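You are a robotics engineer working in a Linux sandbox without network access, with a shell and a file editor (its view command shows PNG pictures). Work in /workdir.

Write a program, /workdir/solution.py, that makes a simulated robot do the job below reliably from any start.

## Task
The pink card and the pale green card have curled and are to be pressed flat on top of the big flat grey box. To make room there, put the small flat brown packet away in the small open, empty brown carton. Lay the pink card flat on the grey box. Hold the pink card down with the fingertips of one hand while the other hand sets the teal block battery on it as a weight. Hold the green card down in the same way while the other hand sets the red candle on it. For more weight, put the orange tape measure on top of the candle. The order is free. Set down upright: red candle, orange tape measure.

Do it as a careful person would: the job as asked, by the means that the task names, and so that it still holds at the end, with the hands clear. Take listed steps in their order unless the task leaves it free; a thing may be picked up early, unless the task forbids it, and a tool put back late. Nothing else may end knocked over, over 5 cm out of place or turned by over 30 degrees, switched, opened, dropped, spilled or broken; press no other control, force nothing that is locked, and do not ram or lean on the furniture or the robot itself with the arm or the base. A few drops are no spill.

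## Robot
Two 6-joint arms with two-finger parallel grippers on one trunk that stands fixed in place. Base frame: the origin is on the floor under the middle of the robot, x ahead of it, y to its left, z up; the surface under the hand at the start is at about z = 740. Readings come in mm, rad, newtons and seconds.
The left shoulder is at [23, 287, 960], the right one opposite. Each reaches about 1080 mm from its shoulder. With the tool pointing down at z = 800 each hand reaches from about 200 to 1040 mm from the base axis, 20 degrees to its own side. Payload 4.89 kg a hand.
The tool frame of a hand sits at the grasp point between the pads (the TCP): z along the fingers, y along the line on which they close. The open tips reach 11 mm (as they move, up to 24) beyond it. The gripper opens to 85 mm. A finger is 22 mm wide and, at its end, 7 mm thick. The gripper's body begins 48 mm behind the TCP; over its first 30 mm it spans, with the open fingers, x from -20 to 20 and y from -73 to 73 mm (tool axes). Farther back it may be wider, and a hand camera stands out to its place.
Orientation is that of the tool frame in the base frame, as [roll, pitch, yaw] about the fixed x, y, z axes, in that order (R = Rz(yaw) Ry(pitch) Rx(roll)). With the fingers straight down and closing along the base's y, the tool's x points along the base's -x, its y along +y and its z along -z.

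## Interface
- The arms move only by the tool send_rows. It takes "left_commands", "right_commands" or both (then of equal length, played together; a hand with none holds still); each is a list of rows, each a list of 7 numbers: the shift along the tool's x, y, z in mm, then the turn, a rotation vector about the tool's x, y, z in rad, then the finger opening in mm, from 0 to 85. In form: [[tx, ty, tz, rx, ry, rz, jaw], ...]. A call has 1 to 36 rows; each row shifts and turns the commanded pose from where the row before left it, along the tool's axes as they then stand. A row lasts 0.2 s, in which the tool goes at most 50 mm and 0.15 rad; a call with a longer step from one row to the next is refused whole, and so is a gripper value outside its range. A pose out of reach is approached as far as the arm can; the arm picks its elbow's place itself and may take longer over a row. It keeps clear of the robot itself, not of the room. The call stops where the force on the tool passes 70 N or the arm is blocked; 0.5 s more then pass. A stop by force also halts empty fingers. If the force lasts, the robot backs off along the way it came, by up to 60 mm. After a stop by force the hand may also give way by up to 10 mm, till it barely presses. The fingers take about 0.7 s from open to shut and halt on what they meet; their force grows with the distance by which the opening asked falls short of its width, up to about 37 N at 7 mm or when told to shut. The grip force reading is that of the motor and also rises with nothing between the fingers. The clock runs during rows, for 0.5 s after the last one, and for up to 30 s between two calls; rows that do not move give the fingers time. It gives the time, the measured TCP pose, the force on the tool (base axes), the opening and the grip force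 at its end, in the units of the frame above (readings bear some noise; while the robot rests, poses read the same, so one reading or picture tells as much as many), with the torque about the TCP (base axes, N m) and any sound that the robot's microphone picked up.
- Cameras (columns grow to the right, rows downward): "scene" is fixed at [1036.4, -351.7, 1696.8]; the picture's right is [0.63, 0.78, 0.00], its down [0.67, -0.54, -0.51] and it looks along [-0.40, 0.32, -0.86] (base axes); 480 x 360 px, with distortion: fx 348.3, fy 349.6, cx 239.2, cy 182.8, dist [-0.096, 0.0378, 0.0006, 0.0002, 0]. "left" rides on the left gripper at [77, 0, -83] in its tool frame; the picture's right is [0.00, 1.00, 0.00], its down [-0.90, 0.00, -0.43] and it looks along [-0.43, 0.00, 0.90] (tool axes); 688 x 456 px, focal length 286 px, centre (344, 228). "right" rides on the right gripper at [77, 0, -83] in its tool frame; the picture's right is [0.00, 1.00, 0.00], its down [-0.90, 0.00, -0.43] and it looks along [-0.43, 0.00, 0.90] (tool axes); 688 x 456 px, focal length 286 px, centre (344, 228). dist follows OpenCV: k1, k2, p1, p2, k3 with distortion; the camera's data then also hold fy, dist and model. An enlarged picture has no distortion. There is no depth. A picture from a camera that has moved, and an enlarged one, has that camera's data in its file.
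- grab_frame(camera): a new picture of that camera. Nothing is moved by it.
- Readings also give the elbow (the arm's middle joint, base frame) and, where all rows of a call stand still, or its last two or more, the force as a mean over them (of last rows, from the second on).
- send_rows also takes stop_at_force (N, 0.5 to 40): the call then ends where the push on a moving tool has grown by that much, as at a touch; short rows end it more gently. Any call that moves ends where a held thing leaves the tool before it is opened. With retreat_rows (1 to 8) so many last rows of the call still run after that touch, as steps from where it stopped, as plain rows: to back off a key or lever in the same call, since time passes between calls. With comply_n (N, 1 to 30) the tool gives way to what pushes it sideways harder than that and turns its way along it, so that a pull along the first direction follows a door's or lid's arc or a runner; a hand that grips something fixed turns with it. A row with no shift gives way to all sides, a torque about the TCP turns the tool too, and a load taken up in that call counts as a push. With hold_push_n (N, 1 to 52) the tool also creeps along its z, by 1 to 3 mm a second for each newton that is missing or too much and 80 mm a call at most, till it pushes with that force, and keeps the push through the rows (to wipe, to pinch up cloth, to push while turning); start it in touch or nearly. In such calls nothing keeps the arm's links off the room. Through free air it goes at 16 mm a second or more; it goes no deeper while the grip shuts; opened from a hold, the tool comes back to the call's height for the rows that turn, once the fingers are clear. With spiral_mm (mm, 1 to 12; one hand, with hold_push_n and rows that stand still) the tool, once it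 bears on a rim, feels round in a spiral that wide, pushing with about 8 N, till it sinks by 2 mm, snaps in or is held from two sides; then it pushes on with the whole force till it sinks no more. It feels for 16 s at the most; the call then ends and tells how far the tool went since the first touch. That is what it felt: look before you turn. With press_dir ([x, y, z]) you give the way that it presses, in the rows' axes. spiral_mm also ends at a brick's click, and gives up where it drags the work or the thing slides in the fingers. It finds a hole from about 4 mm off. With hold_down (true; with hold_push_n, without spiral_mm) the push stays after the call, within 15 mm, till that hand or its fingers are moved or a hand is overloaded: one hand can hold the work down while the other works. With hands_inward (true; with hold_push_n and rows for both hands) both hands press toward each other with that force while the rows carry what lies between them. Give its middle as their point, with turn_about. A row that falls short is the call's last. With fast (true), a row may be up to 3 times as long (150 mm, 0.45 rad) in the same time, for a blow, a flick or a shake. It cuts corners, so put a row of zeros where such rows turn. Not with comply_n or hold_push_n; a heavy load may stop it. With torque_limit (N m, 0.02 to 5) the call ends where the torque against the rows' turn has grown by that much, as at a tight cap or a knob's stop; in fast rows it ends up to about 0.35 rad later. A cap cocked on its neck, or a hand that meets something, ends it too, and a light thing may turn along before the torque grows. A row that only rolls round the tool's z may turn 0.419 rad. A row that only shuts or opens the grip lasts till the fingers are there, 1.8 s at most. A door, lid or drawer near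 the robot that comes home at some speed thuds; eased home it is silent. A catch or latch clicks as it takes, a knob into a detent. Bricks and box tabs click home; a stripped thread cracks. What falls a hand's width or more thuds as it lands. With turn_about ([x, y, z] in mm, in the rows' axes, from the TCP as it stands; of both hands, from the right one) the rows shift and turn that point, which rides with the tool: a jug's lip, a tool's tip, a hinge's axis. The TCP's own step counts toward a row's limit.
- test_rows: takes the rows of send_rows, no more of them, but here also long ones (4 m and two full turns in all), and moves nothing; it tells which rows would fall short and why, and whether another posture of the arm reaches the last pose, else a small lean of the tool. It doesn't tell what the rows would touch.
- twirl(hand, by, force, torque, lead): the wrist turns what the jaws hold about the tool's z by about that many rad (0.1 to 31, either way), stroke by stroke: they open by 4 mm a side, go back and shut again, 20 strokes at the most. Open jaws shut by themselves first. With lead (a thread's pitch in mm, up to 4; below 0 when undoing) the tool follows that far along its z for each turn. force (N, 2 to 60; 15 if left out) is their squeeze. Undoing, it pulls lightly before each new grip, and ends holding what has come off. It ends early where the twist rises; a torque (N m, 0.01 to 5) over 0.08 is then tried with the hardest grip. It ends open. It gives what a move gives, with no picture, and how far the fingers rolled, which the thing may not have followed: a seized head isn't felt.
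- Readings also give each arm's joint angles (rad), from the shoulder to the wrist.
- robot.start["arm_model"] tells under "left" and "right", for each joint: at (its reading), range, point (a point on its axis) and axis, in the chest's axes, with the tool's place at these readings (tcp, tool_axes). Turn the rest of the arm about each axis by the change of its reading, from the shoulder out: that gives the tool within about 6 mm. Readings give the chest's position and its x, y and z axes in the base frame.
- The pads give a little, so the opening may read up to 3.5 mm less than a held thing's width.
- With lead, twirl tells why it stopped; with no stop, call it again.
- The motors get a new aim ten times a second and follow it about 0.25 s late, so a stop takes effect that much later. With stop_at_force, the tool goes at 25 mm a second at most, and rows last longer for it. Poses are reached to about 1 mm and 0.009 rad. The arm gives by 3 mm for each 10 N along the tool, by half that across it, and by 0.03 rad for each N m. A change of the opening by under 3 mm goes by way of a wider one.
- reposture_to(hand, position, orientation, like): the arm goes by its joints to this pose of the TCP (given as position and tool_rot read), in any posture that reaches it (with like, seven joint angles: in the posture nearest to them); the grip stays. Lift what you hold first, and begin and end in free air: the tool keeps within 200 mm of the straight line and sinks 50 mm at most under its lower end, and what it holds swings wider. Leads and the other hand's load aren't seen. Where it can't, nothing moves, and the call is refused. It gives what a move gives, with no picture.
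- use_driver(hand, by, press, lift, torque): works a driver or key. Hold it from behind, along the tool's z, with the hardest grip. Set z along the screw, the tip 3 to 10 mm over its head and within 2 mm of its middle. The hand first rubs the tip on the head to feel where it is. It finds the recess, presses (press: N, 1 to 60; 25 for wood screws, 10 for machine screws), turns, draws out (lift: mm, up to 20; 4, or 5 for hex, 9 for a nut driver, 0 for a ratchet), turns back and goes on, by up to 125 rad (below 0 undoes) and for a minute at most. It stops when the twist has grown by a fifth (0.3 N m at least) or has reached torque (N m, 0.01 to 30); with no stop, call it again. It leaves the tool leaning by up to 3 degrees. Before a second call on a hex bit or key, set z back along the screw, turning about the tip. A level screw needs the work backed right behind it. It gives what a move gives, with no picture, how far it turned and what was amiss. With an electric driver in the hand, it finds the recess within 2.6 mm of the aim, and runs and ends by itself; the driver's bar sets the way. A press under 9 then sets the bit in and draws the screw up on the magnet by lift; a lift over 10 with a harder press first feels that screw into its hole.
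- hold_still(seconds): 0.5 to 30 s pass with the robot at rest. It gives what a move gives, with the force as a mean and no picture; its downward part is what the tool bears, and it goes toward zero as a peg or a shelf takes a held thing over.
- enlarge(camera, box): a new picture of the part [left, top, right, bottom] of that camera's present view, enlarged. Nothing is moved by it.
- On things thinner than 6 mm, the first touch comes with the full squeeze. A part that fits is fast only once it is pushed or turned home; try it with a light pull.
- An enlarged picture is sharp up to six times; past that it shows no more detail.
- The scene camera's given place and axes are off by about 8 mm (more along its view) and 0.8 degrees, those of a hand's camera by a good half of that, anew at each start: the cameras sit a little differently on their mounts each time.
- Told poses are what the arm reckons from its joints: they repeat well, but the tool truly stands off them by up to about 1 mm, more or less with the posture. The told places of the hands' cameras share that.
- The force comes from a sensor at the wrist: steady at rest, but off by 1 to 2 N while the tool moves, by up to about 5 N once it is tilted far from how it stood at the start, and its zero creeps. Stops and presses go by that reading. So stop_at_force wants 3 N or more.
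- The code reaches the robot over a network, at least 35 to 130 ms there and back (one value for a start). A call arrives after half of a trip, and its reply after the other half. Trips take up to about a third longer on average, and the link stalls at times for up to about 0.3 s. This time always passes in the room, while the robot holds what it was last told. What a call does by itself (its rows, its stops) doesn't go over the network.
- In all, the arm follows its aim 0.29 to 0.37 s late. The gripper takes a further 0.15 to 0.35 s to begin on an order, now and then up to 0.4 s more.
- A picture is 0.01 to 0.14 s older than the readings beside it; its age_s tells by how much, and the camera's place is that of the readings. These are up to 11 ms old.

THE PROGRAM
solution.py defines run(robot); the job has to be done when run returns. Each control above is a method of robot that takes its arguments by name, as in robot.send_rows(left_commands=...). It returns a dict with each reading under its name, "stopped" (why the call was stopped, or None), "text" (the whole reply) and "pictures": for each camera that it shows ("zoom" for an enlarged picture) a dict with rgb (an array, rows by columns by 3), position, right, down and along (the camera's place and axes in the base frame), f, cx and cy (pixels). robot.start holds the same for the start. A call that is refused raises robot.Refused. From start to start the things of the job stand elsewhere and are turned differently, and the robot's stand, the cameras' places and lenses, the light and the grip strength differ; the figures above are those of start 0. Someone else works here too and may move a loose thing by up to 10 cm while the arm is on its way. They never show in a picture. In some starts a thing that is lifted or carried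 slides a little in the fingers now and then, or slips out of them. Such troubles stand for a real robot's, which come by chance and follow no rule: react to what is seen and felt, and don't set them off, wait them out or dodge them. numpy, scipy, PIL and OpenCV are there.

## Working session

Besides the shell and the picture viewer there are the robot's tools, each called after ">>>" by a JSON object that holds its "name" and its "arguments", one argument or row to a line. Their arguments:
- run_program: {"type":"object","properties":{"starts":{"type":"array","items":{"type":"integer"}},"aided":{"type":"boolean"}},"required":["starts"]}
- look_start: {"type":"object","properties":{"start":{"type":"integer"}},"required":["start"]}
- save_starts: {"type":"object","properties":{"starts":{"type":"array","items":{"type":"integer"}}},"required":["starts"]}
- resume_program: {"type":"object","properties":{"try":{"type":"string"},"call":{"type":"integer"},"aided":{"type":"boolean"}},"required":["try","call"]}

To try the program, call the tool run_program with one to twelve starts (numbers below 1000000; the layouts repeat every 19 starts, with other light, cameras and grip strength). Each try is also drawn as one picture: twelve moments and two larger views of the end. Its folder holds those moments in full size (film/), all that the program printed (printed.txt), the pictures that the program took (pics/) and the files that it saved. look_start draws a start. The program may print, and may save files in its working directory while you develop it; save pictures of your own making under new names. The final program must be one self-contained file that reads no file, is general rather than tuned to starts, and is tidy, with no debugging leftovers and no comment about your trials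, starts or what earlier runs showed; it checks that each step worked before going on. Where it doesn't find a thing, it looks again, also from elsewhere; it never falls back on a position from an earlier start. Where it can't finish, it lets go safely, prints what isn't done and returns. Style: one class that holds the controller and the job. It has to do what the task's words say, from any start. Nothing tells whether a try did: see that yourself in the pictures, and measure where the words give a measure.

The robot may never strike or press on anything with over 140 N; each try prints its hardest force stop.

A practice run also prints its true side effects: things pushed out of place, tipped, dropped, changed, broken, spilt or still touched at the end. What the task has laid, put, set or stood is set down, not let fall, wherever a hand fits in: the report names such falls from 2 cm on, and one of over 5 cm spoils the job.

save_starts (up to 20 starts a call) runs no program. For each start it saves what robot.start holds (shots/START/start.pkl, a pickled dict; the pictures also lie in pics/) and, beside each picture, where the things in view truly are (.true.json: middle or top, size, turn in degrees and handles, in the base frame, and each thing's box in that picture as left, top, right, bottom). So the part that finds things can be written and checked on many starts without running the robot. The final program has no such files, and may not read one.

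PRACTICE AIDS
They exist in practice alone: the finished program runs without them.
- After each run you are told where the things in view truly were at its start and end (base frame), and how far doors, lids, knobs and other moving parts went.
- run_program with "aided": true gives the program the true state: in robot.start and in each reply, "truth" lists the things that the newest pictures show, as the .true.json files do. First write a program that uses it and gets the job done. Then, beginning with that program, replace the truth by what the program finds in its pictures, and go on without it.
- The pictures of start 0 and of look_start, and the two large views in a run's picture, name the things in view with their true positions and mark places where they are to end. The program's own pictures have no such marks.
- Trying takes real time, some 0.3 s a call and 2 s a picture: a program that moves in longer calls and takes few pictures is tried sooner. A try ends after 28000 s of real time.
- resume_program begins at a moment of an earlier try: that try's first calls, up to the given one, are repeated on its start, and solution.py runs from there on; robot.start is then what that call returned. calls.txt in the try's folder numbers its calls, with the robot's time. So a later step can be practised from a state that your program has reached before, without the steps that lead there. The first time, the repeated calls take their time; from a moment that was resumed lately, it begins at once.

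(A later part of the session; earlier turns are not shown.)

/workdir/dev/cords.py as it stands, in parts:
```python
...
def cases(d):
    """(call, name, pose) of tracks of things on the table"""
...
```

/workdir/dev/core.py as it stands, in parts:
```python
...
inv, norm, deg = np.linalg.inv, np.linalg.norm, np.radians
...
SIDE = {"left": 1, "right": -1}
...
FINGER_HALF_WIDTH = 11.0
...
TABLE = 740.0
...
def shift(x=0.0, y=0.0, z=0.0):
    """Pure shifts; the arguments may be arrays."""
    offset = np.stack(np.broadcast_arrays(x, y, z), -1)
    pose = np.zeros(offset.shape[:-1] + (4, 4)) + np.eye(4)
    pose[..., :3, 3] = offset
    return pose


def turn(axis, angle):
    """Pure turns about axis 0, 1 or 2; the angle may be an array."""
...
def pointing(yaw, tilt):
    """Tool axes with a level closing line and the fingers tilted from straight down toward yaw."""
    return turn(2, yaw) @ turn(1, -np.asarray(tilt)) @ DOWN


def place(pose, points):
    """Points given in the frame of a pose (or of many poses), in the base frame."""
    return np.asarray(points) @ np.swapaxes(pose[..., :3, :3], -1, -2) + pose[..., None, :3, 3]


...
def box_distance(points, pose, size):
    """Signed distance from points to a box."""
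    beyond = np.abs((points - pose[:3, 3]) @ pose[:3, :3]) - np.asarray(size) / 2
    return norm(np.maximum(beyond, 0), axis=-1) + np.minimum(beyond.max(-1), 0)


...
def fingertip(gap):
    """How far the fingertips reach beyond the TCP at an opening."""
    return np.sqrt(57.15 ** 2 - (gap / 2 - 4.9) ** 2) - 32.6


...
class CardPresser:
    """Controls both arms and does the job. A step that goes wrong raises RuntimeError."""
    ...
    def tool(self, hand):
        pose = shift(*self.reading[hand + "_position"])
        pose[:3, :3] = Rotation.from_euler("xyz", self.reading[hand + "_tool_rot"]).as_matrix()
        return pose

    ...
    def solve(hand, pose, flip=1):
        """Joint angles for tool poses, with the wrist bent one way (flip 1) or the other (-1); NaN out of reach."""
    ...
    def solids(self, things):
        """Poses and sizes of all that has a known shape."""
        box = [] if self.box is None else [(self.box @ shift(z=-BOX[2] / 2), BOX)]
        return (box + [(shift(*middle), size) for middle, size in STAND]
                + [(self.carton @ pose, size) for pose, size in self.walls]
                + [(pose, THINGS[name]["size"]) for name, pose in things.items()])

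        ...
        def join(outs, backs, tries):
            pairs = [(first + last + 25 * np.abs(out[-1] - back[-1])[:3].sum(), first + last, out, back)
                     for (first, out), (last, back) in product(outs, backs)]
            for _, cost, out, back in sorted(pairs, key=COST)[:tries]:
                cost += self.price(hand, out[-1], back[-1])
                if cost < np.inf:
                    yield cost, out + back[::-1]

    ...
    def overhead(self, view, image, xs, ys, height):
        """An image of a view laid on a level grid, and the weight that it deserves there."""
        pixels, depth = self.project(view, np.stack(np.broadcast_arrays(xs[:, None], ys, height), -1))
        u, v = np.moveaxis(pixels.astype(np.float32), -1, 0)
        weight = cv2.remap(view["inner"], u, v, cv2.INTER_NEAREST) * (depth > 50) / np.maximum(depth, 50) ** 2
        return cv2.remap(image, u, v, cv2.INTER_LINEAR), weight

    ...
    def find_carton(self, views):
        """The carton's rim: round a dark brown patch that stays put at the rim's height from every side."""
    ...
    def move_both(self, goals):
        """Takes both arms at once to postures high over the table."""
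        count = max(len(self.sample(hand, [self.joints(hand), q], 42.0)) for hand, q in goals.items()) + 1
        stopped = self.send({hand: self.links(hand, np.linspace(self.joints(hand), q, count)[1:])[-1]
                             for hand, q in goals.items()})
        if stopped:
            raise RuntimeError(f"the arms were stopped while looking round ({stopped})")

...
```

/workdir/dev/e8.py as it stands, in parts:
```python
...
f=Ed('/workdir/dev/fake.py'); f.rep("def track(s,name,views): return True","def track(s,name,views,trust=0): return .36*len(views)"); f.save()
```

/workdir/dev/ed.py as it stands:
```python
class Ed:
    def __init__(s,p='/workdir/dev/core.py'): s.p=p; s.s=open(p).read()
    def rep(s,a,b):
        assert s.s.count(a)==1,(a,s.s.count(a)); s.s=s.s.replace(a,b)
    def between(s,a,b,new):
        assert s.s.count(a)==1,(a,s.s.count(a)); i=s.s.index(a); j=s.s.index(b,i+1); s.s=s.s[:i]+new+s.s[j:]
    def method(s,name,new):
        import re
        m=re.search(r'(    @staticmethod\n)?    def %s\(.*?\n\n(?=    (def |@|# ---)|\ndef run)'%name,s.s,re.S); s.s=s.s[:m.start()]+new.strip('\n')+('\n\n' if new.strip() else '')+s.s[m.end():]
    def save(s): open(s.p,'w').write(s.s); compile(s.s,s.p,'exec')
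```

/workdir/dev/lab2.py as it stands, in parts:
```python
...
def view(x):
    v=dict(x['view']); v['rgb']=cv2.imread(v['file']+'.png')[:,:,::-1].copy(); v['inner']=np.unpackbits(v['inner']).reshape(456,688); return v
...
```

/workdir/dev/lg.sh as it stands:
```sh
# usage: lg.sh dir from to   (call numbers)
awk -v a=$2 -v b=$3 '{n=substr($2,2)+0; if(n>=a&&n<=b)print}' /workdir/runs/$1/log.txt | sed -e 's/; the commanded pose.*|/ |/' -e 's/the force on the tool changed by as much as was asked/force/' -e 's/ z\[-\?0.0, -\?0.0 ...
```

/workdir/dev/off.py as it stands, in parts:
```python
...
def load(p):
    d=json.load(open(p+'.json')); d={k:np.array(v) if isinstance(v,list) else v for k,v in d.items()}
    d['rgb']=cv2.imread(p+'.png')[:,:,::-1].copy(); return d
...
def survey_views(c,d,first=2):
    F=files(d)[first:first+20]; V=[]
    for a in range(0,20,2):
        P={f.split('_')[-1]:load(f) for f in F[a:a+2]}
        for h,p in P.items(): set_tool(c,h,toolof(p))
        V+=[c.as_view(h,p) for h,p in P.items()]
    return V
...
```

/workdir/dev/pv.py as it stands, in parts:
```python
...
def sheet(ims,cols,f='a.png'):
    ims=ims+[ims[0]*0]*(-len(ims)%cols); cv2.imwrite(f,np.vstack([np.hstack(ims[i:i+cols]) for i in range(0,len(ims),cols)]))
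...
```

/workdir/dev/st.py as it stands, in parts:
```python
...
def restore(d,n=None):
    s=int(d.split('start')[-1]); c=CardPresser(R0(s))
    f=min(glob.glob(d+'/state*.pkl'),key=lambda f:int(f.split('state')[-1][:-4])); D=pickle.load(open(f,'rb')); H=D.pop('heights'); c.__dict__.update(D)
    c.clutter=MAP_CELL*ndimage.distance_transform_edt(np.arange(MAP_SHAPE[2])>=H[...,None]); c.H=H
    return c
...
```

View /workdir/dev/a.png

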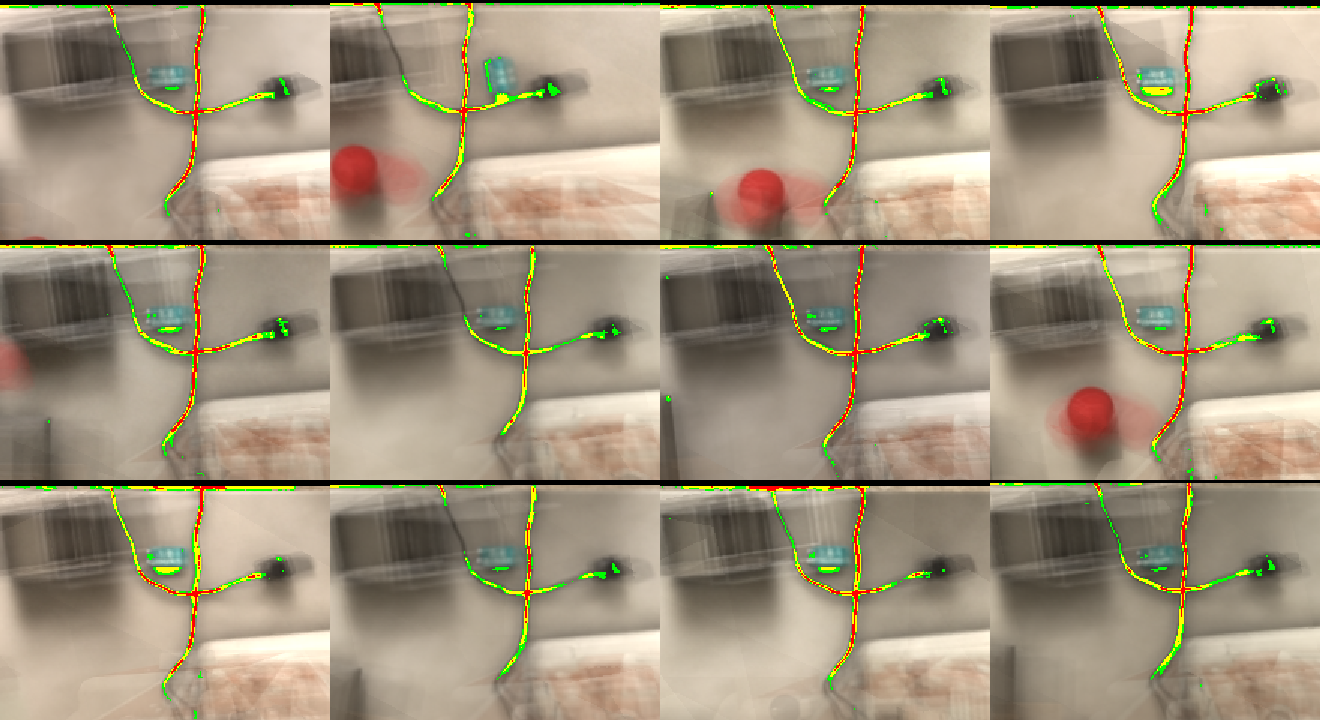

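```bash
cd /workdir/dev; export OMP_NUM_THREADS=1; python3 - <<'E'
from ed import Ed
e=Ed()
e.rep("self.box = self.carton = self.clutter = self.litter = None","self.box = self.carton = self.clutter = self.litter = self.cords = None")
e.rep('''    # ---------------------------------------------------------------- mapping the table
''','''    def find_cords(self, views):
        """Points along the long, thin, dark lines on the table, leaving out the shadows at the foot of things."""
        xs, ys = np.arange(self.edge + 12, 1100, 2.0), self.centre[1] + np.arange(-800, 800, 2.0)
        laid = [self.overhead(view, np.log(view["rgb"].max(2) + np.float32(12)), xs, ys, TABLE + 4) for view in views]
        thin = sum(cv2.morphologyEx(image, cv2.MORPH_BLACKHAT, np.ones((9, 9))) * weight for image, weight in laid)
        lines = ndimage.label(thin > 0.22 * sum(weight for _, weight in laid), np.ones((3, 3)))[0]
        i, j = np.nonzero((lines > 0) & (np.bincount(lines.ravel())[lines] > 100))
        points = np.c_[xs[i], ys[j], np.full(len(i), TABLE + 4)]
        return points[np.min([box_distance(points, *solid) for solid in self.solids(self.at)], 0) > 12]

    # ---------------------------------------------------------------- mapping the table
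''')
e.rep('''        self.carton, carton_score = self.find_carton(views)
''','''        self.cords = self.find_cords(views)
        self.carton, carton_score = self.find_carton(views)
''')
e.rep('''    def grips(self, name):
        """Ways to grip a thing: tool poses in its frame, the widths gripped, and costs.

        On a fallen thing the fingertips stay short of the side that it will be set on.
        """''','''    def on_cord(self, name, tips, widths):
        """Which of these poses of the fingertips, in a thing's frame, would pinch up a cord along with it."""
        cords = place(inv(self.at[name]), self.cords)
        x, y, z = np.moveaxis(place(inv(tips), cords[norm(cords, axis=1) < 100]), -1, 0)
        return ((np.abs(x) < FINGER_HALF_WIDTH + 1) & (np.abs(y) < widths[:, None] / 2 + 15) & (z < 5)).any(1)

    def grips(self, name):
        """Ways to grip a thing: tool poses in its frame, the widths gripped, and costs.

        On a fallen thing the fingertips stay short of the side that it will be set on. Over a cord they stay higher.
        """''')
e.rep('''        return tips @ shift(z=-fingertip(width.clip(0, 85))), width, cost
''','''        corded = self.on_cord(name, tips, width)
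        tips[corded] = shift(*min(size[2] - 11, 12) * level[:3, 2]) @ tips[corded]
        return tips @ shift(z=-fingertip(width.clip(0, 85))), width, cost + corded * (3 + 6 * np.abs(tilt))
''')
e.save()
E
cat > cords4.py <<'E'
from cords import *
import os
ims=[]
for d in sorted(glob.glob('../runs/019_*')+glob.glob('../runs/020_*')+glob.glob('../runs/017_*')):
    try: c=restore(d)
    except Exception: continue
    V=survey_views(c,d,4); c.cords=c.find_cords(V); pickle.dump(c.cords,open(d+'/cords.pkl','wb'))
    out=[]
    for n,name,T in cases(d):
        c.at[name]=T; g,w,cost=c.grips(name); keep=c.cords; c.cords=keep[:0]; g0,_,cost0=c.grips(name); c.cords=keep
        ok=np.isfinite(cost0); fl=(cost>cost0)&ok
        if fl.any(): out.append('#%d %s z%.1f '%(n,name[:4],T[2,2])+' '.join('w%d:%d/%d'%(k,(fl&(w==k)).sum(),(ok&(w==k)).sum()) for k in np.unique(w[ok])))
    print(d[8:],len(c.cords),' | '.join(out))
    if '020_' in d:
        im=np.zeros((290,560,3),np.uint8); f=lambda p:((p[:,1::-1]-(c.centre[1]-840,230))/3).astype(np.int32)
        for p in f(c.cords): im[np.clip(p[1],0,289),np.clip(p[0],0,559)]=(0,255,255)
        for p,z in c.solids(c.at): cv2.polylines(im,[cv2.convexHull(f(place(p,np.array(list(product((-.5,.5),repeat=3)))*z)))],True,(255,128,128),1)
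        ims.append(cv2.resize(im,None,fx=.8,fy=.8,interpolation=cv2.INTER_AREA))
sheet(ims,3)
E
python3 cords4.py
```

```text
017_start100 4366 #77 batt z1.0 w26:0/34 w45:34/34
017_start102 8089 #112 batt z1.0 w26:0/34 w45:34/34
017_start103 9390 #76 batt z1.0 w26:10/34 w45:28/34
017_start104 5936 #74 batt z1.0 w26:0/34 w45:24/34
017_start106 3493 #103 batt z1.0 w26:0/34 w45:16/34
017_start107 4247 #77 batt z1.0 w26:0/34 w45:16/34
017_start109 4837 #76 batt z1.0 w26:0/34 w45:16/34
017_start111 2518 #68 batt z1.0 w26:0/34 w45:34/34 | #78 batt z1.0 w26:0/34 w45:4/34 | #82 batt z1.0 w26:0/34 w45:4/34
017_start113 6055 #77 batt z1.0 w26:0/34 w45:34/34
017_start96 9696 
017_start97 8882 #81 batt z1.0 w26:0/34 w45:4/34
017_start99 4997 
019_start114 3482 
019_start115 3474 #100 batt z1.0 w26:34/34 w45:8/34
019_start117 2821 #77 batt z1.0 w26:0/34 w45:34/34
019_start118 3122 #85 batt z1.0 w26:2/34 w45:0/34
019_start119 2212 #78 batt z1.0 w26:0/34 w45:34/34
019_start120 4884 #94 batt z1.0 w26:8/34 w45:0/34
019_start122 3692 #75 batt z1.0 w26:0/34 w45:10/34
019_start124 3914 #80 batt z1.0 w26:0/34 w45:6/34
019_start125 2318 #148 batt z1.0 w26:0/34 w45:10/34 | #155 batt z1.0 w26:0/34 w45:34/34 | #157 batt z1.0 w26:0/34 w45:34/34 | #160 batt z1.0 w26:0/34 w45:34/34
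019_start128 3357 #81 batt z1.0 w26:0/34 w45:34/34
019_start130 3259 #77 batt z1.0 w26:0/34 w45:10/34
019_start131 2800 #78 batt z1.0 w26:0/34 w45:34/34
020_start135 3695 #78 batt z1.0 w26:0/34 w45:34/34
020_start138 3550 #87 batt z1.0 w26:0/34 w45:34/34
020_start140 3729 #86 batt z1.0 w26:0/34 w45:4/34
020_start141 3852 #76 batt z1.0 w26:0/34 w45:4/34
020_start142 4628 #76 batt z1.0 w26:0/34 w45:30/34
020_start144 2453 #78 batt z1.0 w26:0/34 w45:10/34
020_start145 4031 #82 batt z1.0 w26:0/34 w45:34/34
020_start146 2438 #124 batt z1.0 w26:0/34 w45:34/34
020_start147 3091 #115 batt z1.0 w26:0/34 w45:34/34
020_start148 2890 #82 batt z1.0 w26:0/34 w45:20/34
020_start149 3852 #115 batt z1.0 w26:0/34 w45:34/34
020_start151 4008 #95 batt z1.0 w26:0/34 w45:34/34 | #111 batt z-0.0 w17:0/34 w45:34/34 | #113 batt z-0.0 w17:0/34 w45:34/34 | #116 batt z-0.0 w17:0/34 w45:34/34
```

View /workdir/dev/a.png

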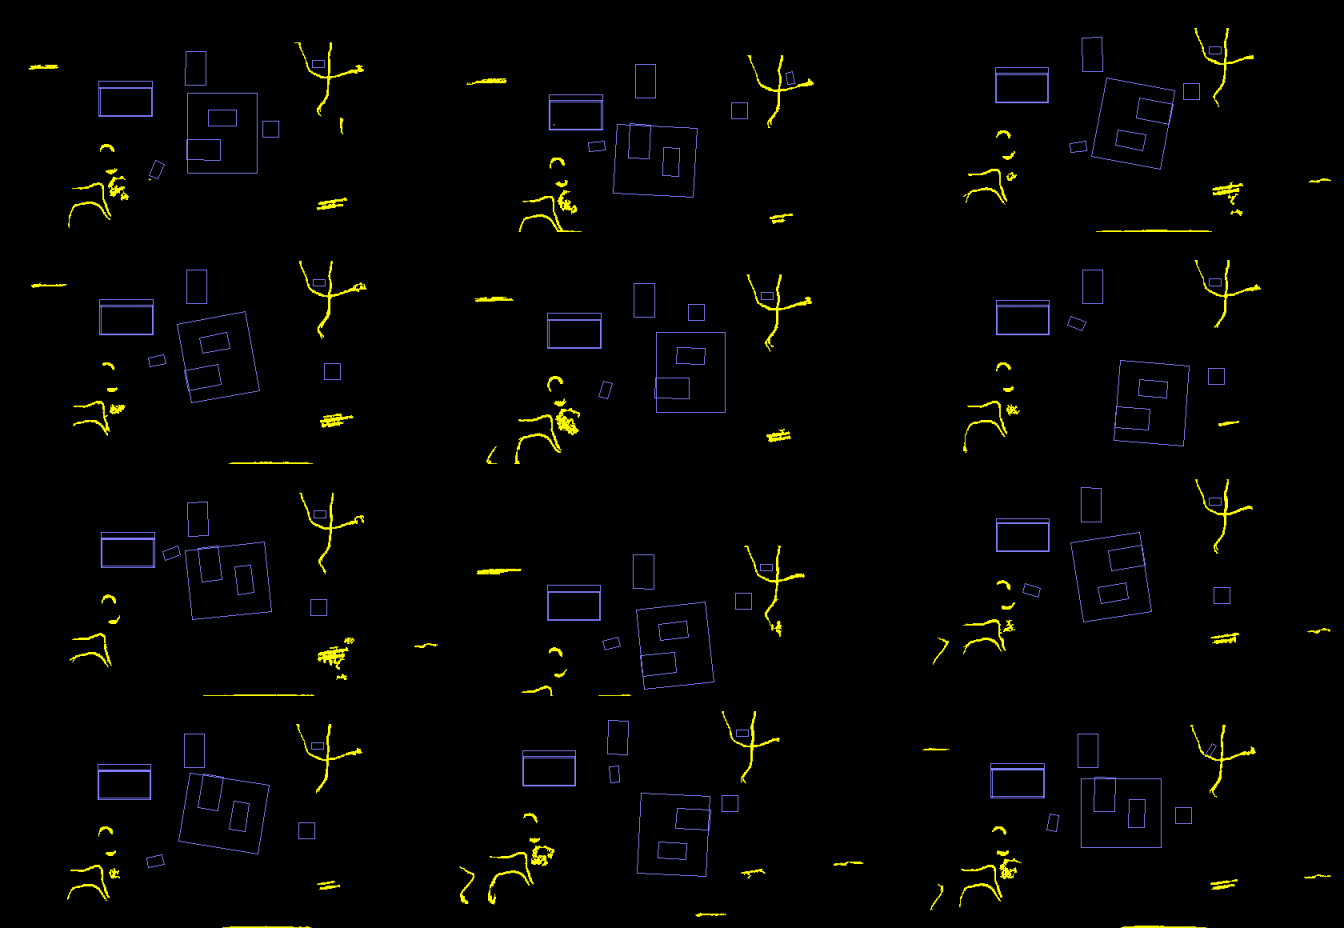

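```bash
cd /workdir/dev; ls -t | head -50 | tr '\n' ' '; cat build.sh; ls ../runs | grep ^018; sed -n 80,140p tail.py; for d in $(ls ../runs | grep ^018 | head -1); do sed -n '/^def run/,$p' ../runs/$d/solution.py | tail -30; done
```

```text
a.png cords4.py core.py cords3.py cords2.py cords.py core_v10_bak.py core_v10.py cg.py q119.py core_v9.py o1.txt o2.txt q84.py b.png q107.py harness_card.py core_v8.py mc3d.py mc3.py fake.py edge.py core_v7.py carry3.py h0.3.txt h0.04.txt carry2.py core_v6.py carry.py fp.py e7.py cmp.py q82c.py e6.py low84.pkl low93.pkl low82.pkl low.py e5.py tail.py spk2.py e4.py e3.py mc2.py e2.py mc0.pkl mc1.pkl mc.py e1.py ql.py cd /workdir/dev; if [ "$1" = final ]; then cp core.py ../solution.py; else cat core.py tail.py > ../solution.py; fi
018_start1
018_start12
018_start2
018_start3
018_start5
018_start9
    def __getattr__(s, name):
        def call(**k):
            _STATE['calls'] += 1
            r = getattr(s.r, name)(**k)
            t = r.get('truth') or []
            for x in (t['things'] if isinstance(t, dict) else t): _STATE['truth'][x['name']] = x
            if r.get('stopped') or 'sound' in r.get('text', '').lower() or 'thud' in r.get('text', ''): _log(s.c, '  stop:', r.get('stopped'), '|', [l for l in r['text'].split('\n') if 'sound' in l.lower() or 'thud' in l])
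            if name != 'grab_frame': print(_STATE['calls'], name, {a: b for a, b in k.items() if 'commands' not in a}, r['text'].replace('\n', ' '), file=_TEXT, flush=True)
            return r
        return call


_TEXT = open('texts.txt', 'w')


def run(robot):
    spy = _Spy(robot); spy.c = c = CardPresser(spy)
    try: c.do_job()
    except Exception: print(_tb.format_exc())
    _log(c, 'end cpu', _time.process_time())


def run(robot):
    spy = _Spy(robot); spy.c = c = CardPresser(spy)
    try: c.do_job()
    except Exception: print(_tb.format_exc())
    _log(c, 'end cpu', _time.process_time())


_pick = CardPresser.pick
def _pick2(c, name, *a, **k):
    hand = _pick(c, name, *a, **k)
    if name == 'pink card' and not _STATE.get('dropped'):
        _STATE['dropped'] = 1
        c0 = c.origin[name][:3, 3]; key = (int(round((c0[0] - 385) / 50)), int(round(c0[1] / 50)))
        spot = SPOTS[key]
        goal = {'green': c.at['green card'][:2, 3] + (-40, 0)}.get(spot) if isinstance(spot, str) else c0[:2] + spot
        now = c.loads()[name][:2, 3]
        c.make_way(OTHER[hand]); c.line(hand, shift(z=25.0) @ c.tool(hand))
        c.line(hand, shift(*goal - now) @ c.tool(hand), 15.0)
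        print('let go at', c.loads()[name][:3, 3].round())
        c.at[name], c.held[hand] = shift(*goal, 831 if c.on_box((*goal, 0)) else 741), None
        c.set_jaw(hand, 30); c.line(hand, c.tool(hand) @ shift(z=-30.0), 10.0)
        raise RuntimeError('harness: card let go')
    return hand
CardPresser.pick = _pick2
_due = CardPresser.due
CardPresser.due = lambda c, n: n == 'pink card' and _due(c, n)
CardPresser.inspect = lambda c: None
SPOTS = {(0, -3): (10, -130), (2, -1): (0, 140), (1, -1): 'green', (3, -2): (20, 140), (2, -3): (125, -60), (1, -2): (20, -125)}
```

```bash
cd /workdir/dev; cat > harness_cord.py <<'E'


def _bearings(c):
    c.move_both({hand: c.solve(hand, shift(z=60.0) @ c.tool(hand)) for hand in SIDE})
    c.move_both({hand: c.solve(hand, shift(450, SIDE[hand] * 250, 1250) @ pointing(0, 0)) for hand in SIDE})
    c.centre = np.array([435.0, 0.0])
    c.done = {'packet', 'pink card'}
    c.at['pink card'] = shift(673.9, 74.6, 831) @ turn(2, deg(29))
    c.origin['battery'] = shift(422.7, 365.3, 748.5) @ turn(2, deg(97))
CardPresser.get_bearings = _bearings
_due = CardPresser.due
CardPresser.due = lambda c, n: n == 'battery' and _due(c, n)
CardPresser.inspect = lambda c: None
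E
cat core.py tail.py harness_cord.py > ../solution.py; sed -n '/^109 /p' ../runs/020_start151/texts.txt | cut -c1-900
```

```text
109 send_rows {} time: 220.3 left_position: [439.3, 348.4, 901.9] left_tool_rot: [3.14, 0.0, 1.547] left_force: [0.1, 0.0, -0.3] left_moment: [0.0, 0.01, 0.02] left_finger_gap: 25.9 left_finger_force: 0.0 left_joint angles: [-0.169, -0.117, 0.0, 2.342, 2.225, 1.571, -1.765] left_elbow: [12.0, 405.0, 1381.9] right_position: [630.6, 48.1, 876.4] right_tool_rot: [-3.14, 0.52, -2.294] right_force: [-1.0, -0.2, 0.0] right_moment: [0.0, -0.14, -0.03] right_finger_gap: 0.0 right_finger_force: 23.8 right_joint angles: [0.438, 0.588, 0.0, 1.756, 2.827, 1.374, -0.361] right_elbow: [270.0, -313.9, 1314.1] right joints allow a turn about the tool's z of: [3.316, -2.618] chest position: [-0.0, -0.1, 960.1] chest axes: [[1.0, 0.0, 0.0], [0.0, 1.0, 0.0], [0.0, 0.0, 1.0]]
```

>>> {"name": "resume_program", "arguments": {
  "try": "020_start151",
  "call": 109
}}

```text
start 151: the program ran to its end; ended at 471 s after 119 calls; force stops 0; side effects: none; picture: runs/021_start151/film.png
truly, at the start (base frame, mm): flat packet middle [672.0, 84.0, 839.0], turned 179.0 degrees; small brown carton inside top [560.0, -360.0, 744.0], turned 0.0 degrees; index card middle [435.0, -100.0, 852.0], turned 0.0 degrees; box of napkin rings middle [671.0, 24.0, 785.0], turned -91.0 degrees; teal nine volt battery middle [424.0, 365.0, 748.0], turned -84.0 degrees; green index card middle [600.0, -37.0, 830.0], turned 179.0 degrees; red pillar candle middle [681.0, 258.0, 775.0], turned -37.0 degrees; orange tape measure middle [704.0, -231.0, 774.0], turned -99.0 degrees; sewing machine winder spindle middle [590.0, 454.0, 1046.0], turned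 to -0.0 degrees (shut 0.0, open 360.0); sewing machine hand wheel middle [615.0, 391.0, 980.0], turned to -0.0 degrees (shut 0.0, open 360.0); sewing machine bobbin winder middle [590.0, 462.0, 1043.0], slid to 0.0 (shut 0.0, open 12.0); small brown carton left flap middle [496.0, -360.0, 885.0], turned to 100.1 degrees (shut 0.0, open 150.0); sewing machine stitch dial middle [537.0, 473.0, 980.0], turned to 0.0 degrees (shut 0.0, open 144.0); recipe tin lid middle [445.0, -100.0, 843.0], turned to -0.0 degrees (shut 0.0, open 100.0); small white box front flap middle [350.0, 209.0, 864.0], turned to 92.0 degrees (shut 0.0, open 150.0); sewing machine reverse button middle [547.0, 431.0, 875.0], slid to -0.0 (shut 0.0, open 3.0)
truly, at the end (base frame, mm): flat packet middle [544.0, -404.0, 796.0], turned 161.0 degrees; small brown carton inside top [560.0, -360.0, 744.0], turned 0.0 degrees; index card middle [726.0, 100.0, 831.0], turned 27.0 degrees; box of napkin rings middle [671.0, 24.0, 785.0], turned -91.0 degrees; teal nine volt battery middle [740.0, 106.0, 841.0], turned -152.0 degrees; green index card middle [600.0, -37.0, 830.0], turned 179.0 degrees; red pillar candle middle [681.0, 258.0, 775.0], turned -37.0 degrees; orange tape measure middle [704.0, -231.0, 774.0], turned -99.0 degrees; sewing machine winder spindle middle [590.0, 454.0, 1046.0], turned to -0.0 degrees (shut 0.0, open 360.0); sewing machine bobbin winder middle [590.0, 462.0, 1043.0], slid to 0.0 (shut 0.0, open 12.0); computer tower disc tray middle [476.0, -615.0, 1064.0], slid to 0.0 (shut 0.0, open 140.0); computer tower eject button middle [419.0, -671.0, 1042.0], slid to -0.0 (shut 0.0, open 3.0); sewing machine hand wheel middle [615.0, 391.0, 980.0], turned to -0.0 degrees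 (shut 0.0, open 360.0); computer tower power button middle [417.0, -616.0, 920.0], slid to -0.0 (shut 0.0, open 3.0); small brown carton left flap middle [495.0, -360.0, 885.0], turned to 100.1 degrees (shut 0.0, open 150.0); sewing machine middle [594.0, 596.0, 908.0], turned -86.0 degrees
truly, parts that move: sewing machine winder spindle turns from 0 (shut) to 360 (open) degrees: -0 at the start, -0 to -0 on the way, -0 at the end; sewing machine hand wheel turns from 0 (shut) to 360 (open) degrees: -0 at the start, -0 to -0 on the way, -0 at the end; sewing machine bobbin winder slides from 0 (shut) to 12 (open) mm: 0 at the start, 0 to 0 on the way, 0 at the end; small brown carton left flap turns from 0 (shut) to 150 (open) degrees: 100.1 at the start, 100.1 to 100.1 on the way, 100.1 at the end; sewing machine stitch dial turns from 0 (shut) to 144 (open) degrees: 0 at the start, 0 to 0 on the way, 0 at the end; recipe tin lid turns from 0 (shut) to 100 (open) degrees: -0 at the start, -0 to -0 on the way, -0 at the end; small white box front flap turns from 0 (shut) to 150 (open) degrees: 92 at the start, 92 to 92 on the way, 92 at the end; sewing machine reverse button slides from 0 (shut) to 3 (open) mm: -0 at the start, -0 to -0 on the way, -0 at the end
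the pink card was not under the fingertips
Not in place: candle, tape measure
```

```bash
cd /workdir/dev; bash lg.sh 021_start151 30 140 190
```

```text
#32 understand 20v
#32 =understand pink card<[673.9, 74.6, 831] y29> green card<[599.5, -37.2, 830.5] y179> battery<[433.5, 359.3, 753] y-32 z[-0.52, -0.85, 0]> candle<[680.5, 256.9, 775] y0> tape measure<[703
#32 work_on battery . 0
#32 weight_card battery
#32 take battery .
#33 =travel left <[420, 338.6, 815.2] y59 z[0.13, 0.22, -0.97]> gap 70.4 q[ 0. 0.11 2.55 2.79 1.79 -2.13]
#35 =track battery True <[430.8, 360.7, 753] y-33 z[-0.54, -0.84, 0]> [0.65]
#35 =settle 3.05
#38 =set_jaw 30.00 left <[423.8, 351.4, 768.2] y57 z[0.14, 0.22, -0.97]> gap 46.1
#39 put_back left
#39 carry left . .
#41 =travel left <[575.9, 143, 904.5] y117 z[0.47, -0.85, -0.26]> gap 46.1 q[-0.16 0.72 2.31 3.93 0.43 -0.63]
#43 =check_grasp <[583.5, 130, 893.2] y29> [0.40]
#46 stop: stopped in row 10 (left hand): force | []
#46 =touch_down 1.11 left <[576, 142.6, 850.9] y117 z[0.46, -0.85, -0.26]> gap 45.6
#47 =set_jaw 70.60 left <[576, 142.6, 850.9] y117 z[0.46, -0.85, -0.26]> gap 71.2
#48 find battery
#49 =travel right <[638, 37.2, 949.8] y120 z[-0.21, 0.36, -0.91]> gap 85.0 q[0.35 0.62 1.28 1.82 1.15 1.38]
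#50 =track battery True <[583.7, 129.4, 838.5] y29> [0.65]
#50 make_way left A
#52 =travel right <[575.8, 124.7, 906.5] y-151 z[0.11, 0.07, -0.99]> gap 51.2 q[0.64 0.64 1.37 2.14 1.58 0.13]
#54 =track battery True <[584.7, 129.1, 838.5] y28> [0.91]
#57 =set_jaw 11.00 right <[583.8, 127.8, 857.8] y-152 z[0.12, 0.06, -0.99]> gap 25.9
#59 =travel left <[717, 97.8, 908.2] y9 z[-0.5, -0.08, -0.86]> gap 0.0 q[ 0.21 0.95 0.73 1.18 1.39 -2.82]
#61 =track pink card True <[671.4, 75.3, 831] y30> [0.43]
#61 =settle 2.63
#64 stop: stopped in row 9 (left hand): force | []
#64 =touch_down -0.38 left <[715.3, 98.4, 858.2] y10 z[-0.49, -0.09, -0.87]> gap 0.0
#65 =hold_down left <[715.5, 98.5, 857.7] y10 z[-0.49, -0.08, -0.87]> gap 0.0
#65 carry right . . A
#66 =travel right <[660.1, 68, 905] y-151 z[0.12, 0.06, -0.99]> gap 25.9 q[ 0.51 0.69 1.29 2.11 1.57 -0.01]
#68 =check_grasp <[661.7, 69, 886] y30> [0.08]
#71 stop: stopped in row 11 (right hand): force | []
#71 =touch_down 0.21 right <[657.8, 68.9, 859.7] y-151 z[0.11, 0.07, -0.99]> gap 25.9
#72 =set_jaw 50.90 right <[657.7, 68.9, 859.8] y-151 z[0.11, 0.07, -0.99]> gap 50.9
#76 =track battery True <[658, 68.9, 840.4] y30> [0.60]
#76 =track pink card False <[671.4, 75.3, 831] y30> [-0.00]
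#76 find pink card
#76 make_way left [[0.48 0.87 0.74 1.61 1.57 0.48]]
#78 =travel right <[721.5, 74.9, 977.4] y-180 z[-0, 0, -1]> gap 84.8 q[0.48 0.87 0.74 1.61 1.57 0.47]
#79 =track pink card False <[671.4, 75.3, 831] y30> [-0.00]
#80 =travel right <[675.7, 68.6, 968] y-60 z[-0.21, 0.36, -0.91]> gap 84.8 q[ 0.37 0.73 1.05 1.71 1.15 -1.74]
#81 =track pink card True <[731.6, 103.2, 831] y28> [0.35]
#81 !! weight_card RuntimeError('the pink card was not under the fingertips') 
#81 work_on battery . 1
#81 find battery
#81 make_way right [[ 0.39 0.44 1.43 1.87 1.57 -2.22]]
#83 =travel left <[614.9, 44.4, 987.3] y30 z[0, 0, -1]> gap 84.8 q[ 0.4 0.44 1.43 1.87 1.58 -2.22]
#84 =track battery True <[654.7, 70.2, 840.4] y29> [0.65]
#84 make_way left [[ 0.43 0.51 1.51 2.38 1.32 -0.57]]
#86 =travel right <[650.7, 62.8, 978.3] y-120 z[0.21, 0.37, -0.9]> gap 84.8 q[ 0.43 0.51 1.51 2.38 1.32 -0.57]
#87 =track battery True <[656.5, 69.5, 838.5] y31> [1.17]
#87 weight_card battery
#87 take battery .
#87 make_way right A
#89 =travel left <[655.8, 69.5, 905.3] y32 z[0, 0, -1]> gap 50.9 q[ 0.34 0.56 1.47 2.03 1.57 -2.25]
#91 =track battery True <[654.7, 70, 838.5] y30> [0.97]
#91 =settle 1.87
#94 =set_jaw 11.00 left <[654.9, 70.2, 857.7] y30 z[-0, 0, -1]> gap 25.9
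#95 make_way left A
#97 =travel right <[686.3, 74.4, 907.1] y-122 z[0.34, 0.54, -0.77]> gap 0.0 q[ 0.38 0.66 1.62 2.88 1.19 -0.51]
#99 =track pink card True <[726.8, 99.8, 831] y28> [0.58]
#102 =track pink card True <[726.7, 99.9, 831] y28> [0.57]
#102 =settle 5.90
#105 stop: stopped in row 10 (right hand): force | []
#105 =touch_down -0.52 right <[681.3, 71.8, 857.2] y-122 z[0.34, 0.55, -0.76]> gap 0.0
#106 =hold_down right <[681.2, 71.5, 856.6] y-122 z[0.34, 0.55, -0.76]> gap 0.0
#106 carry left . . A
#107 =travel left <[737.4, 105.3, 904.9] y28 z[-0, 0.01, -1]> gap 25.9 q[ 0.26 0.69 1.25 1.93 1.58 -2.4 ]
#109 =check_grasp <[736.4, 105.9, 885.9] y28> [0.12]
#112 stop: stopped in row 11 (left hand): force | []
#112 =touch_down 0.26 left <[738.4, 104.8, 859.8] y28 z[-0, 0.01, -1]> gap 25.9
#113 =set_jaw 50.90 left <[738.3, 104.8, 859.9] y28 z[-0, 0.01, -1]> gap 50.9
#117 =track battery True <[738.5, 107.8, 840.4] y29> [0.58]
#117 =track pink card True <[726.5, 100.6, 831] y28> [0.47]
#117 make_way left
#118 make_way right
#119 end cpu 76.400299106
```

```bash
cd /workdir/dev; export OMP_NUM_THREADS=1; python3 - <<'E'
from ed import Ed
import pickle, numpy as np
e=Ed()
e.rep("self.box = self.carton = self.clutter = self.litter = self.cords = None","self.box = self.carton = self.clutter = self.litter = None\n        self.cords = np.zeros((0, 3))")
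e.rep("        self.cords = self.find_cords(views)\n","        self.cords = np.vstack([self.cords, self.find_cords(views)])\n")
e.save()
c=pickle.load(open('../runs/020_start151/cords.pkl','rb')); c=c[np.hypot(c[:,0]-430,c[:,1]-360)<90]
s=open('harness_cord.py').read().replace("    c.done =","    c.cords = np.array(%s, float)\n    c.done ="%c.round().astype(int).tolist())
open('harness_cord2.py','w').write(s)
E
cat core.py tail.py harness_cord2.py > ../solution.py
```

```text
(no output)
```

>>> {"name": "resume_program", "arguments": {
  "try": "020_start151",
  "call": 109
}}

```text
start 151: the program ran to its end; ended at 412 s after 92 calls; force stops 0; side effects: none; picture: runs/022_start151/film.png
truly, at the start (base frame, mm): flat packet middle [672.0, 84.0, 839.0], turned 179.0 degrees; small brown carton inside top [560.0, -360.0, 744.0], turned 0.0 degrees; index card middle [435.0, -100.0, 852.0], turned 0.0 degrees; box of napkin rings middle [671.0, 24.0, 785.0], turned -91.0 degrees; teal nine volt battery middle [424.0, 365.0, 748.0], turned -84.0 degrees; green index card middle [600.0, -37.0, 830.0], turned 179.0 degrees; red pillar candle middle [681.0, 258.0, 775.0], turned -37.0 degrees; orange tape measure middle [704.0, -231.0, 774.0], turned -99.0 degrees; sewing machine winder spindle middle [590.0, 454.0, 1046.0], turned to -0.0 degrees (shut 0.0, open 360.0); sewing machine hand wheel middle [615.0, 391.0, 980.0], turned to -0.0 degrees (shut 0.0, open 360.0); sewing machine bobbin winder middle [590.0, 462.0, 1043.0], slid to 0.0 (shut 0.0, open 12.0); small brown carton left flap middle [496.0, -360.0, 885.0], turned to 100.1 degrees (shut 0.0, open 150.0); sewing machine stitch dial middle [537.0, 473.0, 980.0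], turned to 0.0 degrees (shut 0.0, open 144.0); recipe tin lid middle [445.0, -100.0, 843.0], turned to -0.0 degrees (shut 0.0, open 100.0); small white box front flap middle [350.0, 209.0, 864.0], turned to 92.0 degrees (shut 0.0, open 150.0); sewing machine reverse button middle [547.0, 431.0, 875.0], slid to -0.0 (shut 0.0, open 3.0)
truly, at the end (base frame, mm): flat packet middle [544.0, -404.0, 796.0], turned 161.0 degrees; small brown carton inside top [560.0, -360.0, 744.0], turned 0.0 degrees; index card middle [726.0, 99.0, 831.0], turned 28.0 degrees; box of napkin rings middle [671.0, 24.0, 785.0], turned -91.0 degrees; teal nine volt battery middle [736.0, 101.0, 841.0], turned 13.0 degrees; green index card middle [600.0, -37.0, 830.0], turned 179.0 degrees; red pillar candle middle [681.0, 258.0, 775.0], turned -37.0 degrees; orange tape measure middle [704.0, -231.0, 774.0], turned -99.0 degrees; sewing machine winder spindle middle [590.0, 454.0, 1046.0], turned to -0.0 degrees (shut 0.0, open 360.0); sewing machine bobbin winder middle [590.0, 462.0, 1043.0], slid to 0.0 (shut 0.0, open 12.0); computer tower disc tray middle [476.0, -615.0, 1064.0], slid to 0.0 (shut 0.0, open 140.0); sewing machine hand wheel middle [615.0, 391.0, 980.0], turned to -0.0 degrees (shut 0.0, open 360.0); computer tower eject button middle [419.0, -671.0, 1042.0], slid to -0.0 (shut 0.0, open 3.0); sewing machine middle [594.0, 596.0, 908.0], turned -86.0 degrees; computer tower power button middle [417.0, -616.0, 920.0], slid to -0.0 (shut 0.0, open 3.0); sewing machine plug middle [433.0, 503.0, 761.0], turned 20.0 degrees
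truly, parts that move: sewing machine winder spindle turns from 0 (shut) to 360 (open) degrees: -0 at the start, -0 to -0 on the way, -0 at the end; sewing machine hand wheel turns from 0 (shut) to 360 (open) degrees: -0 at the start, -0 to -0 on the way, -0 at the end; sewing machine bobbin winder slides from 0 (shut) to 12 (open) mm: 0 at the start, 0 to 0 on the way, 0 at the end; small brown carton left flap turns from 0 (shut) to 150 (open) degrees: 100.1 at the start, 100.1 to 100.1 on the way, 100.1 at the end; sewing machine stitch dial turns from 0 (shut) to 144 (open) degrees: 0 at the start, 0 to 0 on the way, 0 at the end; recipe tin lid turns from 0 (shut) to 100 (open) degrees: -0 at the start, -0 to -0 on the way, -0 at the end; small white box front flap turns from 0 (shut) to 150 (open) degrees: 92 at the start, 92 to 92 on the way, 92 at the end; sewing machine reverse button slides from 0 (shut) to 3 (open) mm: -0 at the start, -0 to -0 on the way, -0 at the end
Not in place: candle, tape measure
```

```bash
cd /workdir/dev; bash lg.sh 022_start151 30 64 190
```

```text
#32 understand 20v
#32 =understand pink card<[673.9, 74.6, 831] y29> green card<[599.7, -38.2, 830.5] y179> battery<[433.1, 359.3, 753] y148 z[0.53, 0.85, 0]> candle<[680, 257.1, 775] y0> tape measure<[703.7, 
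#32 work_on battery . 0
#32 weight_card battery
#32 take battery .
#33 =travel left <[434, 358.5, 815.2] y148 z[-0, -0, -1]> gap 42.4 q[-0.2 0.09 2.46 2.54 1.57 -0.76]
#35 =track battery True <[431.8, 359.1, 753] y148 z[0.53, 0.85, 0]> [0.70]
#35 =settle 1.33
#38 =set_jaw 2.00 left <[431.5, 358.9, 767.4] y148 z[-0, 0.01, -1]> gap 17.3
#39 put_back left
#39 carry left . .
#40 =travel left <[581.1, 97, 911.9] y89 z[0, 0, -1]> gap 16.8 q[ 0.34 0.39 1.72 2.11 1.58 -1.26]
#42 =check_grasp <[579.9, 96.7, 897.6] y88 z[1, -0.03, -0]> [0.15]
#45 stop: stopped in row 12 (left hand): force | []
#45 =touch_down -0.11 left <[582.5, 96.8, 857.2] y88 z[-0, 0.01, -1]> gap 16.8
#46 =set_jaw 41.80 left <[582.5, 96.8, 857.2] y88 z[-0, 0.01, -1]> gap 41.9
#47 find battery
#48 =travel left <[580.9, 46.6, 990.7] y90 z[0, -0, -1]> gap 85.0 q[ 0.41 0.37 1.52 1.9 1.57 -1.16]
#49 =track battery True <[580.2, 95.6, 843] y88 z[1, -0.04, -0]> [0.40]
#49 make_way left [[ 0.46 0.46 1.53 2.2 1.18 -1.07]]
#51 =travel right <[579.8, 86.7, 979.4] y-90 z[0, 0.42, -0.91]> gap 85.0 q[ 0.46 0.46 1.53 2.2 1.18 -1.07]
#52 =track battery True <[583.2, 95.6, 843] y91 z[1, 0.02, 0]> [0.45]
#52 make_way right A
#54 =travel left <[622.1, 96.1, 899.6] y1 z[-0.5, -0.01, -0.87]> gap 70.4 q[ 0.26 0.73 1.16 1.38 1.44 -2.89]
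#56 =track battery True <[581.1, 97.4, 843] y88 z[-1, 0.03, -0]> [0.40]
#56 =settle 2.86
#56 make_way left A
#58 =travel right <[535.5, 97.9, 894.1] y178 z[0.61, -0.02, -0.79]> gap 70.4 q[0.79 0.58 1.76 2.82 2.04 0.71]
#60 =track battery True <[580.9, 93.8, 843] y88 z[-1, 0.04, -0]> [1.01]
#60 =settle 3.65
#63 =set_jaw 30.00 right <[564.2, 93.9, 857.1] y178 z[0.61, -0.02, -0.79]> gap 44.8
```

```bash
cd /workdir/dev; awk 'length>120' core.py | wc -l; cp core.py core_v11.py; bash build.sh
```

```text
0
```

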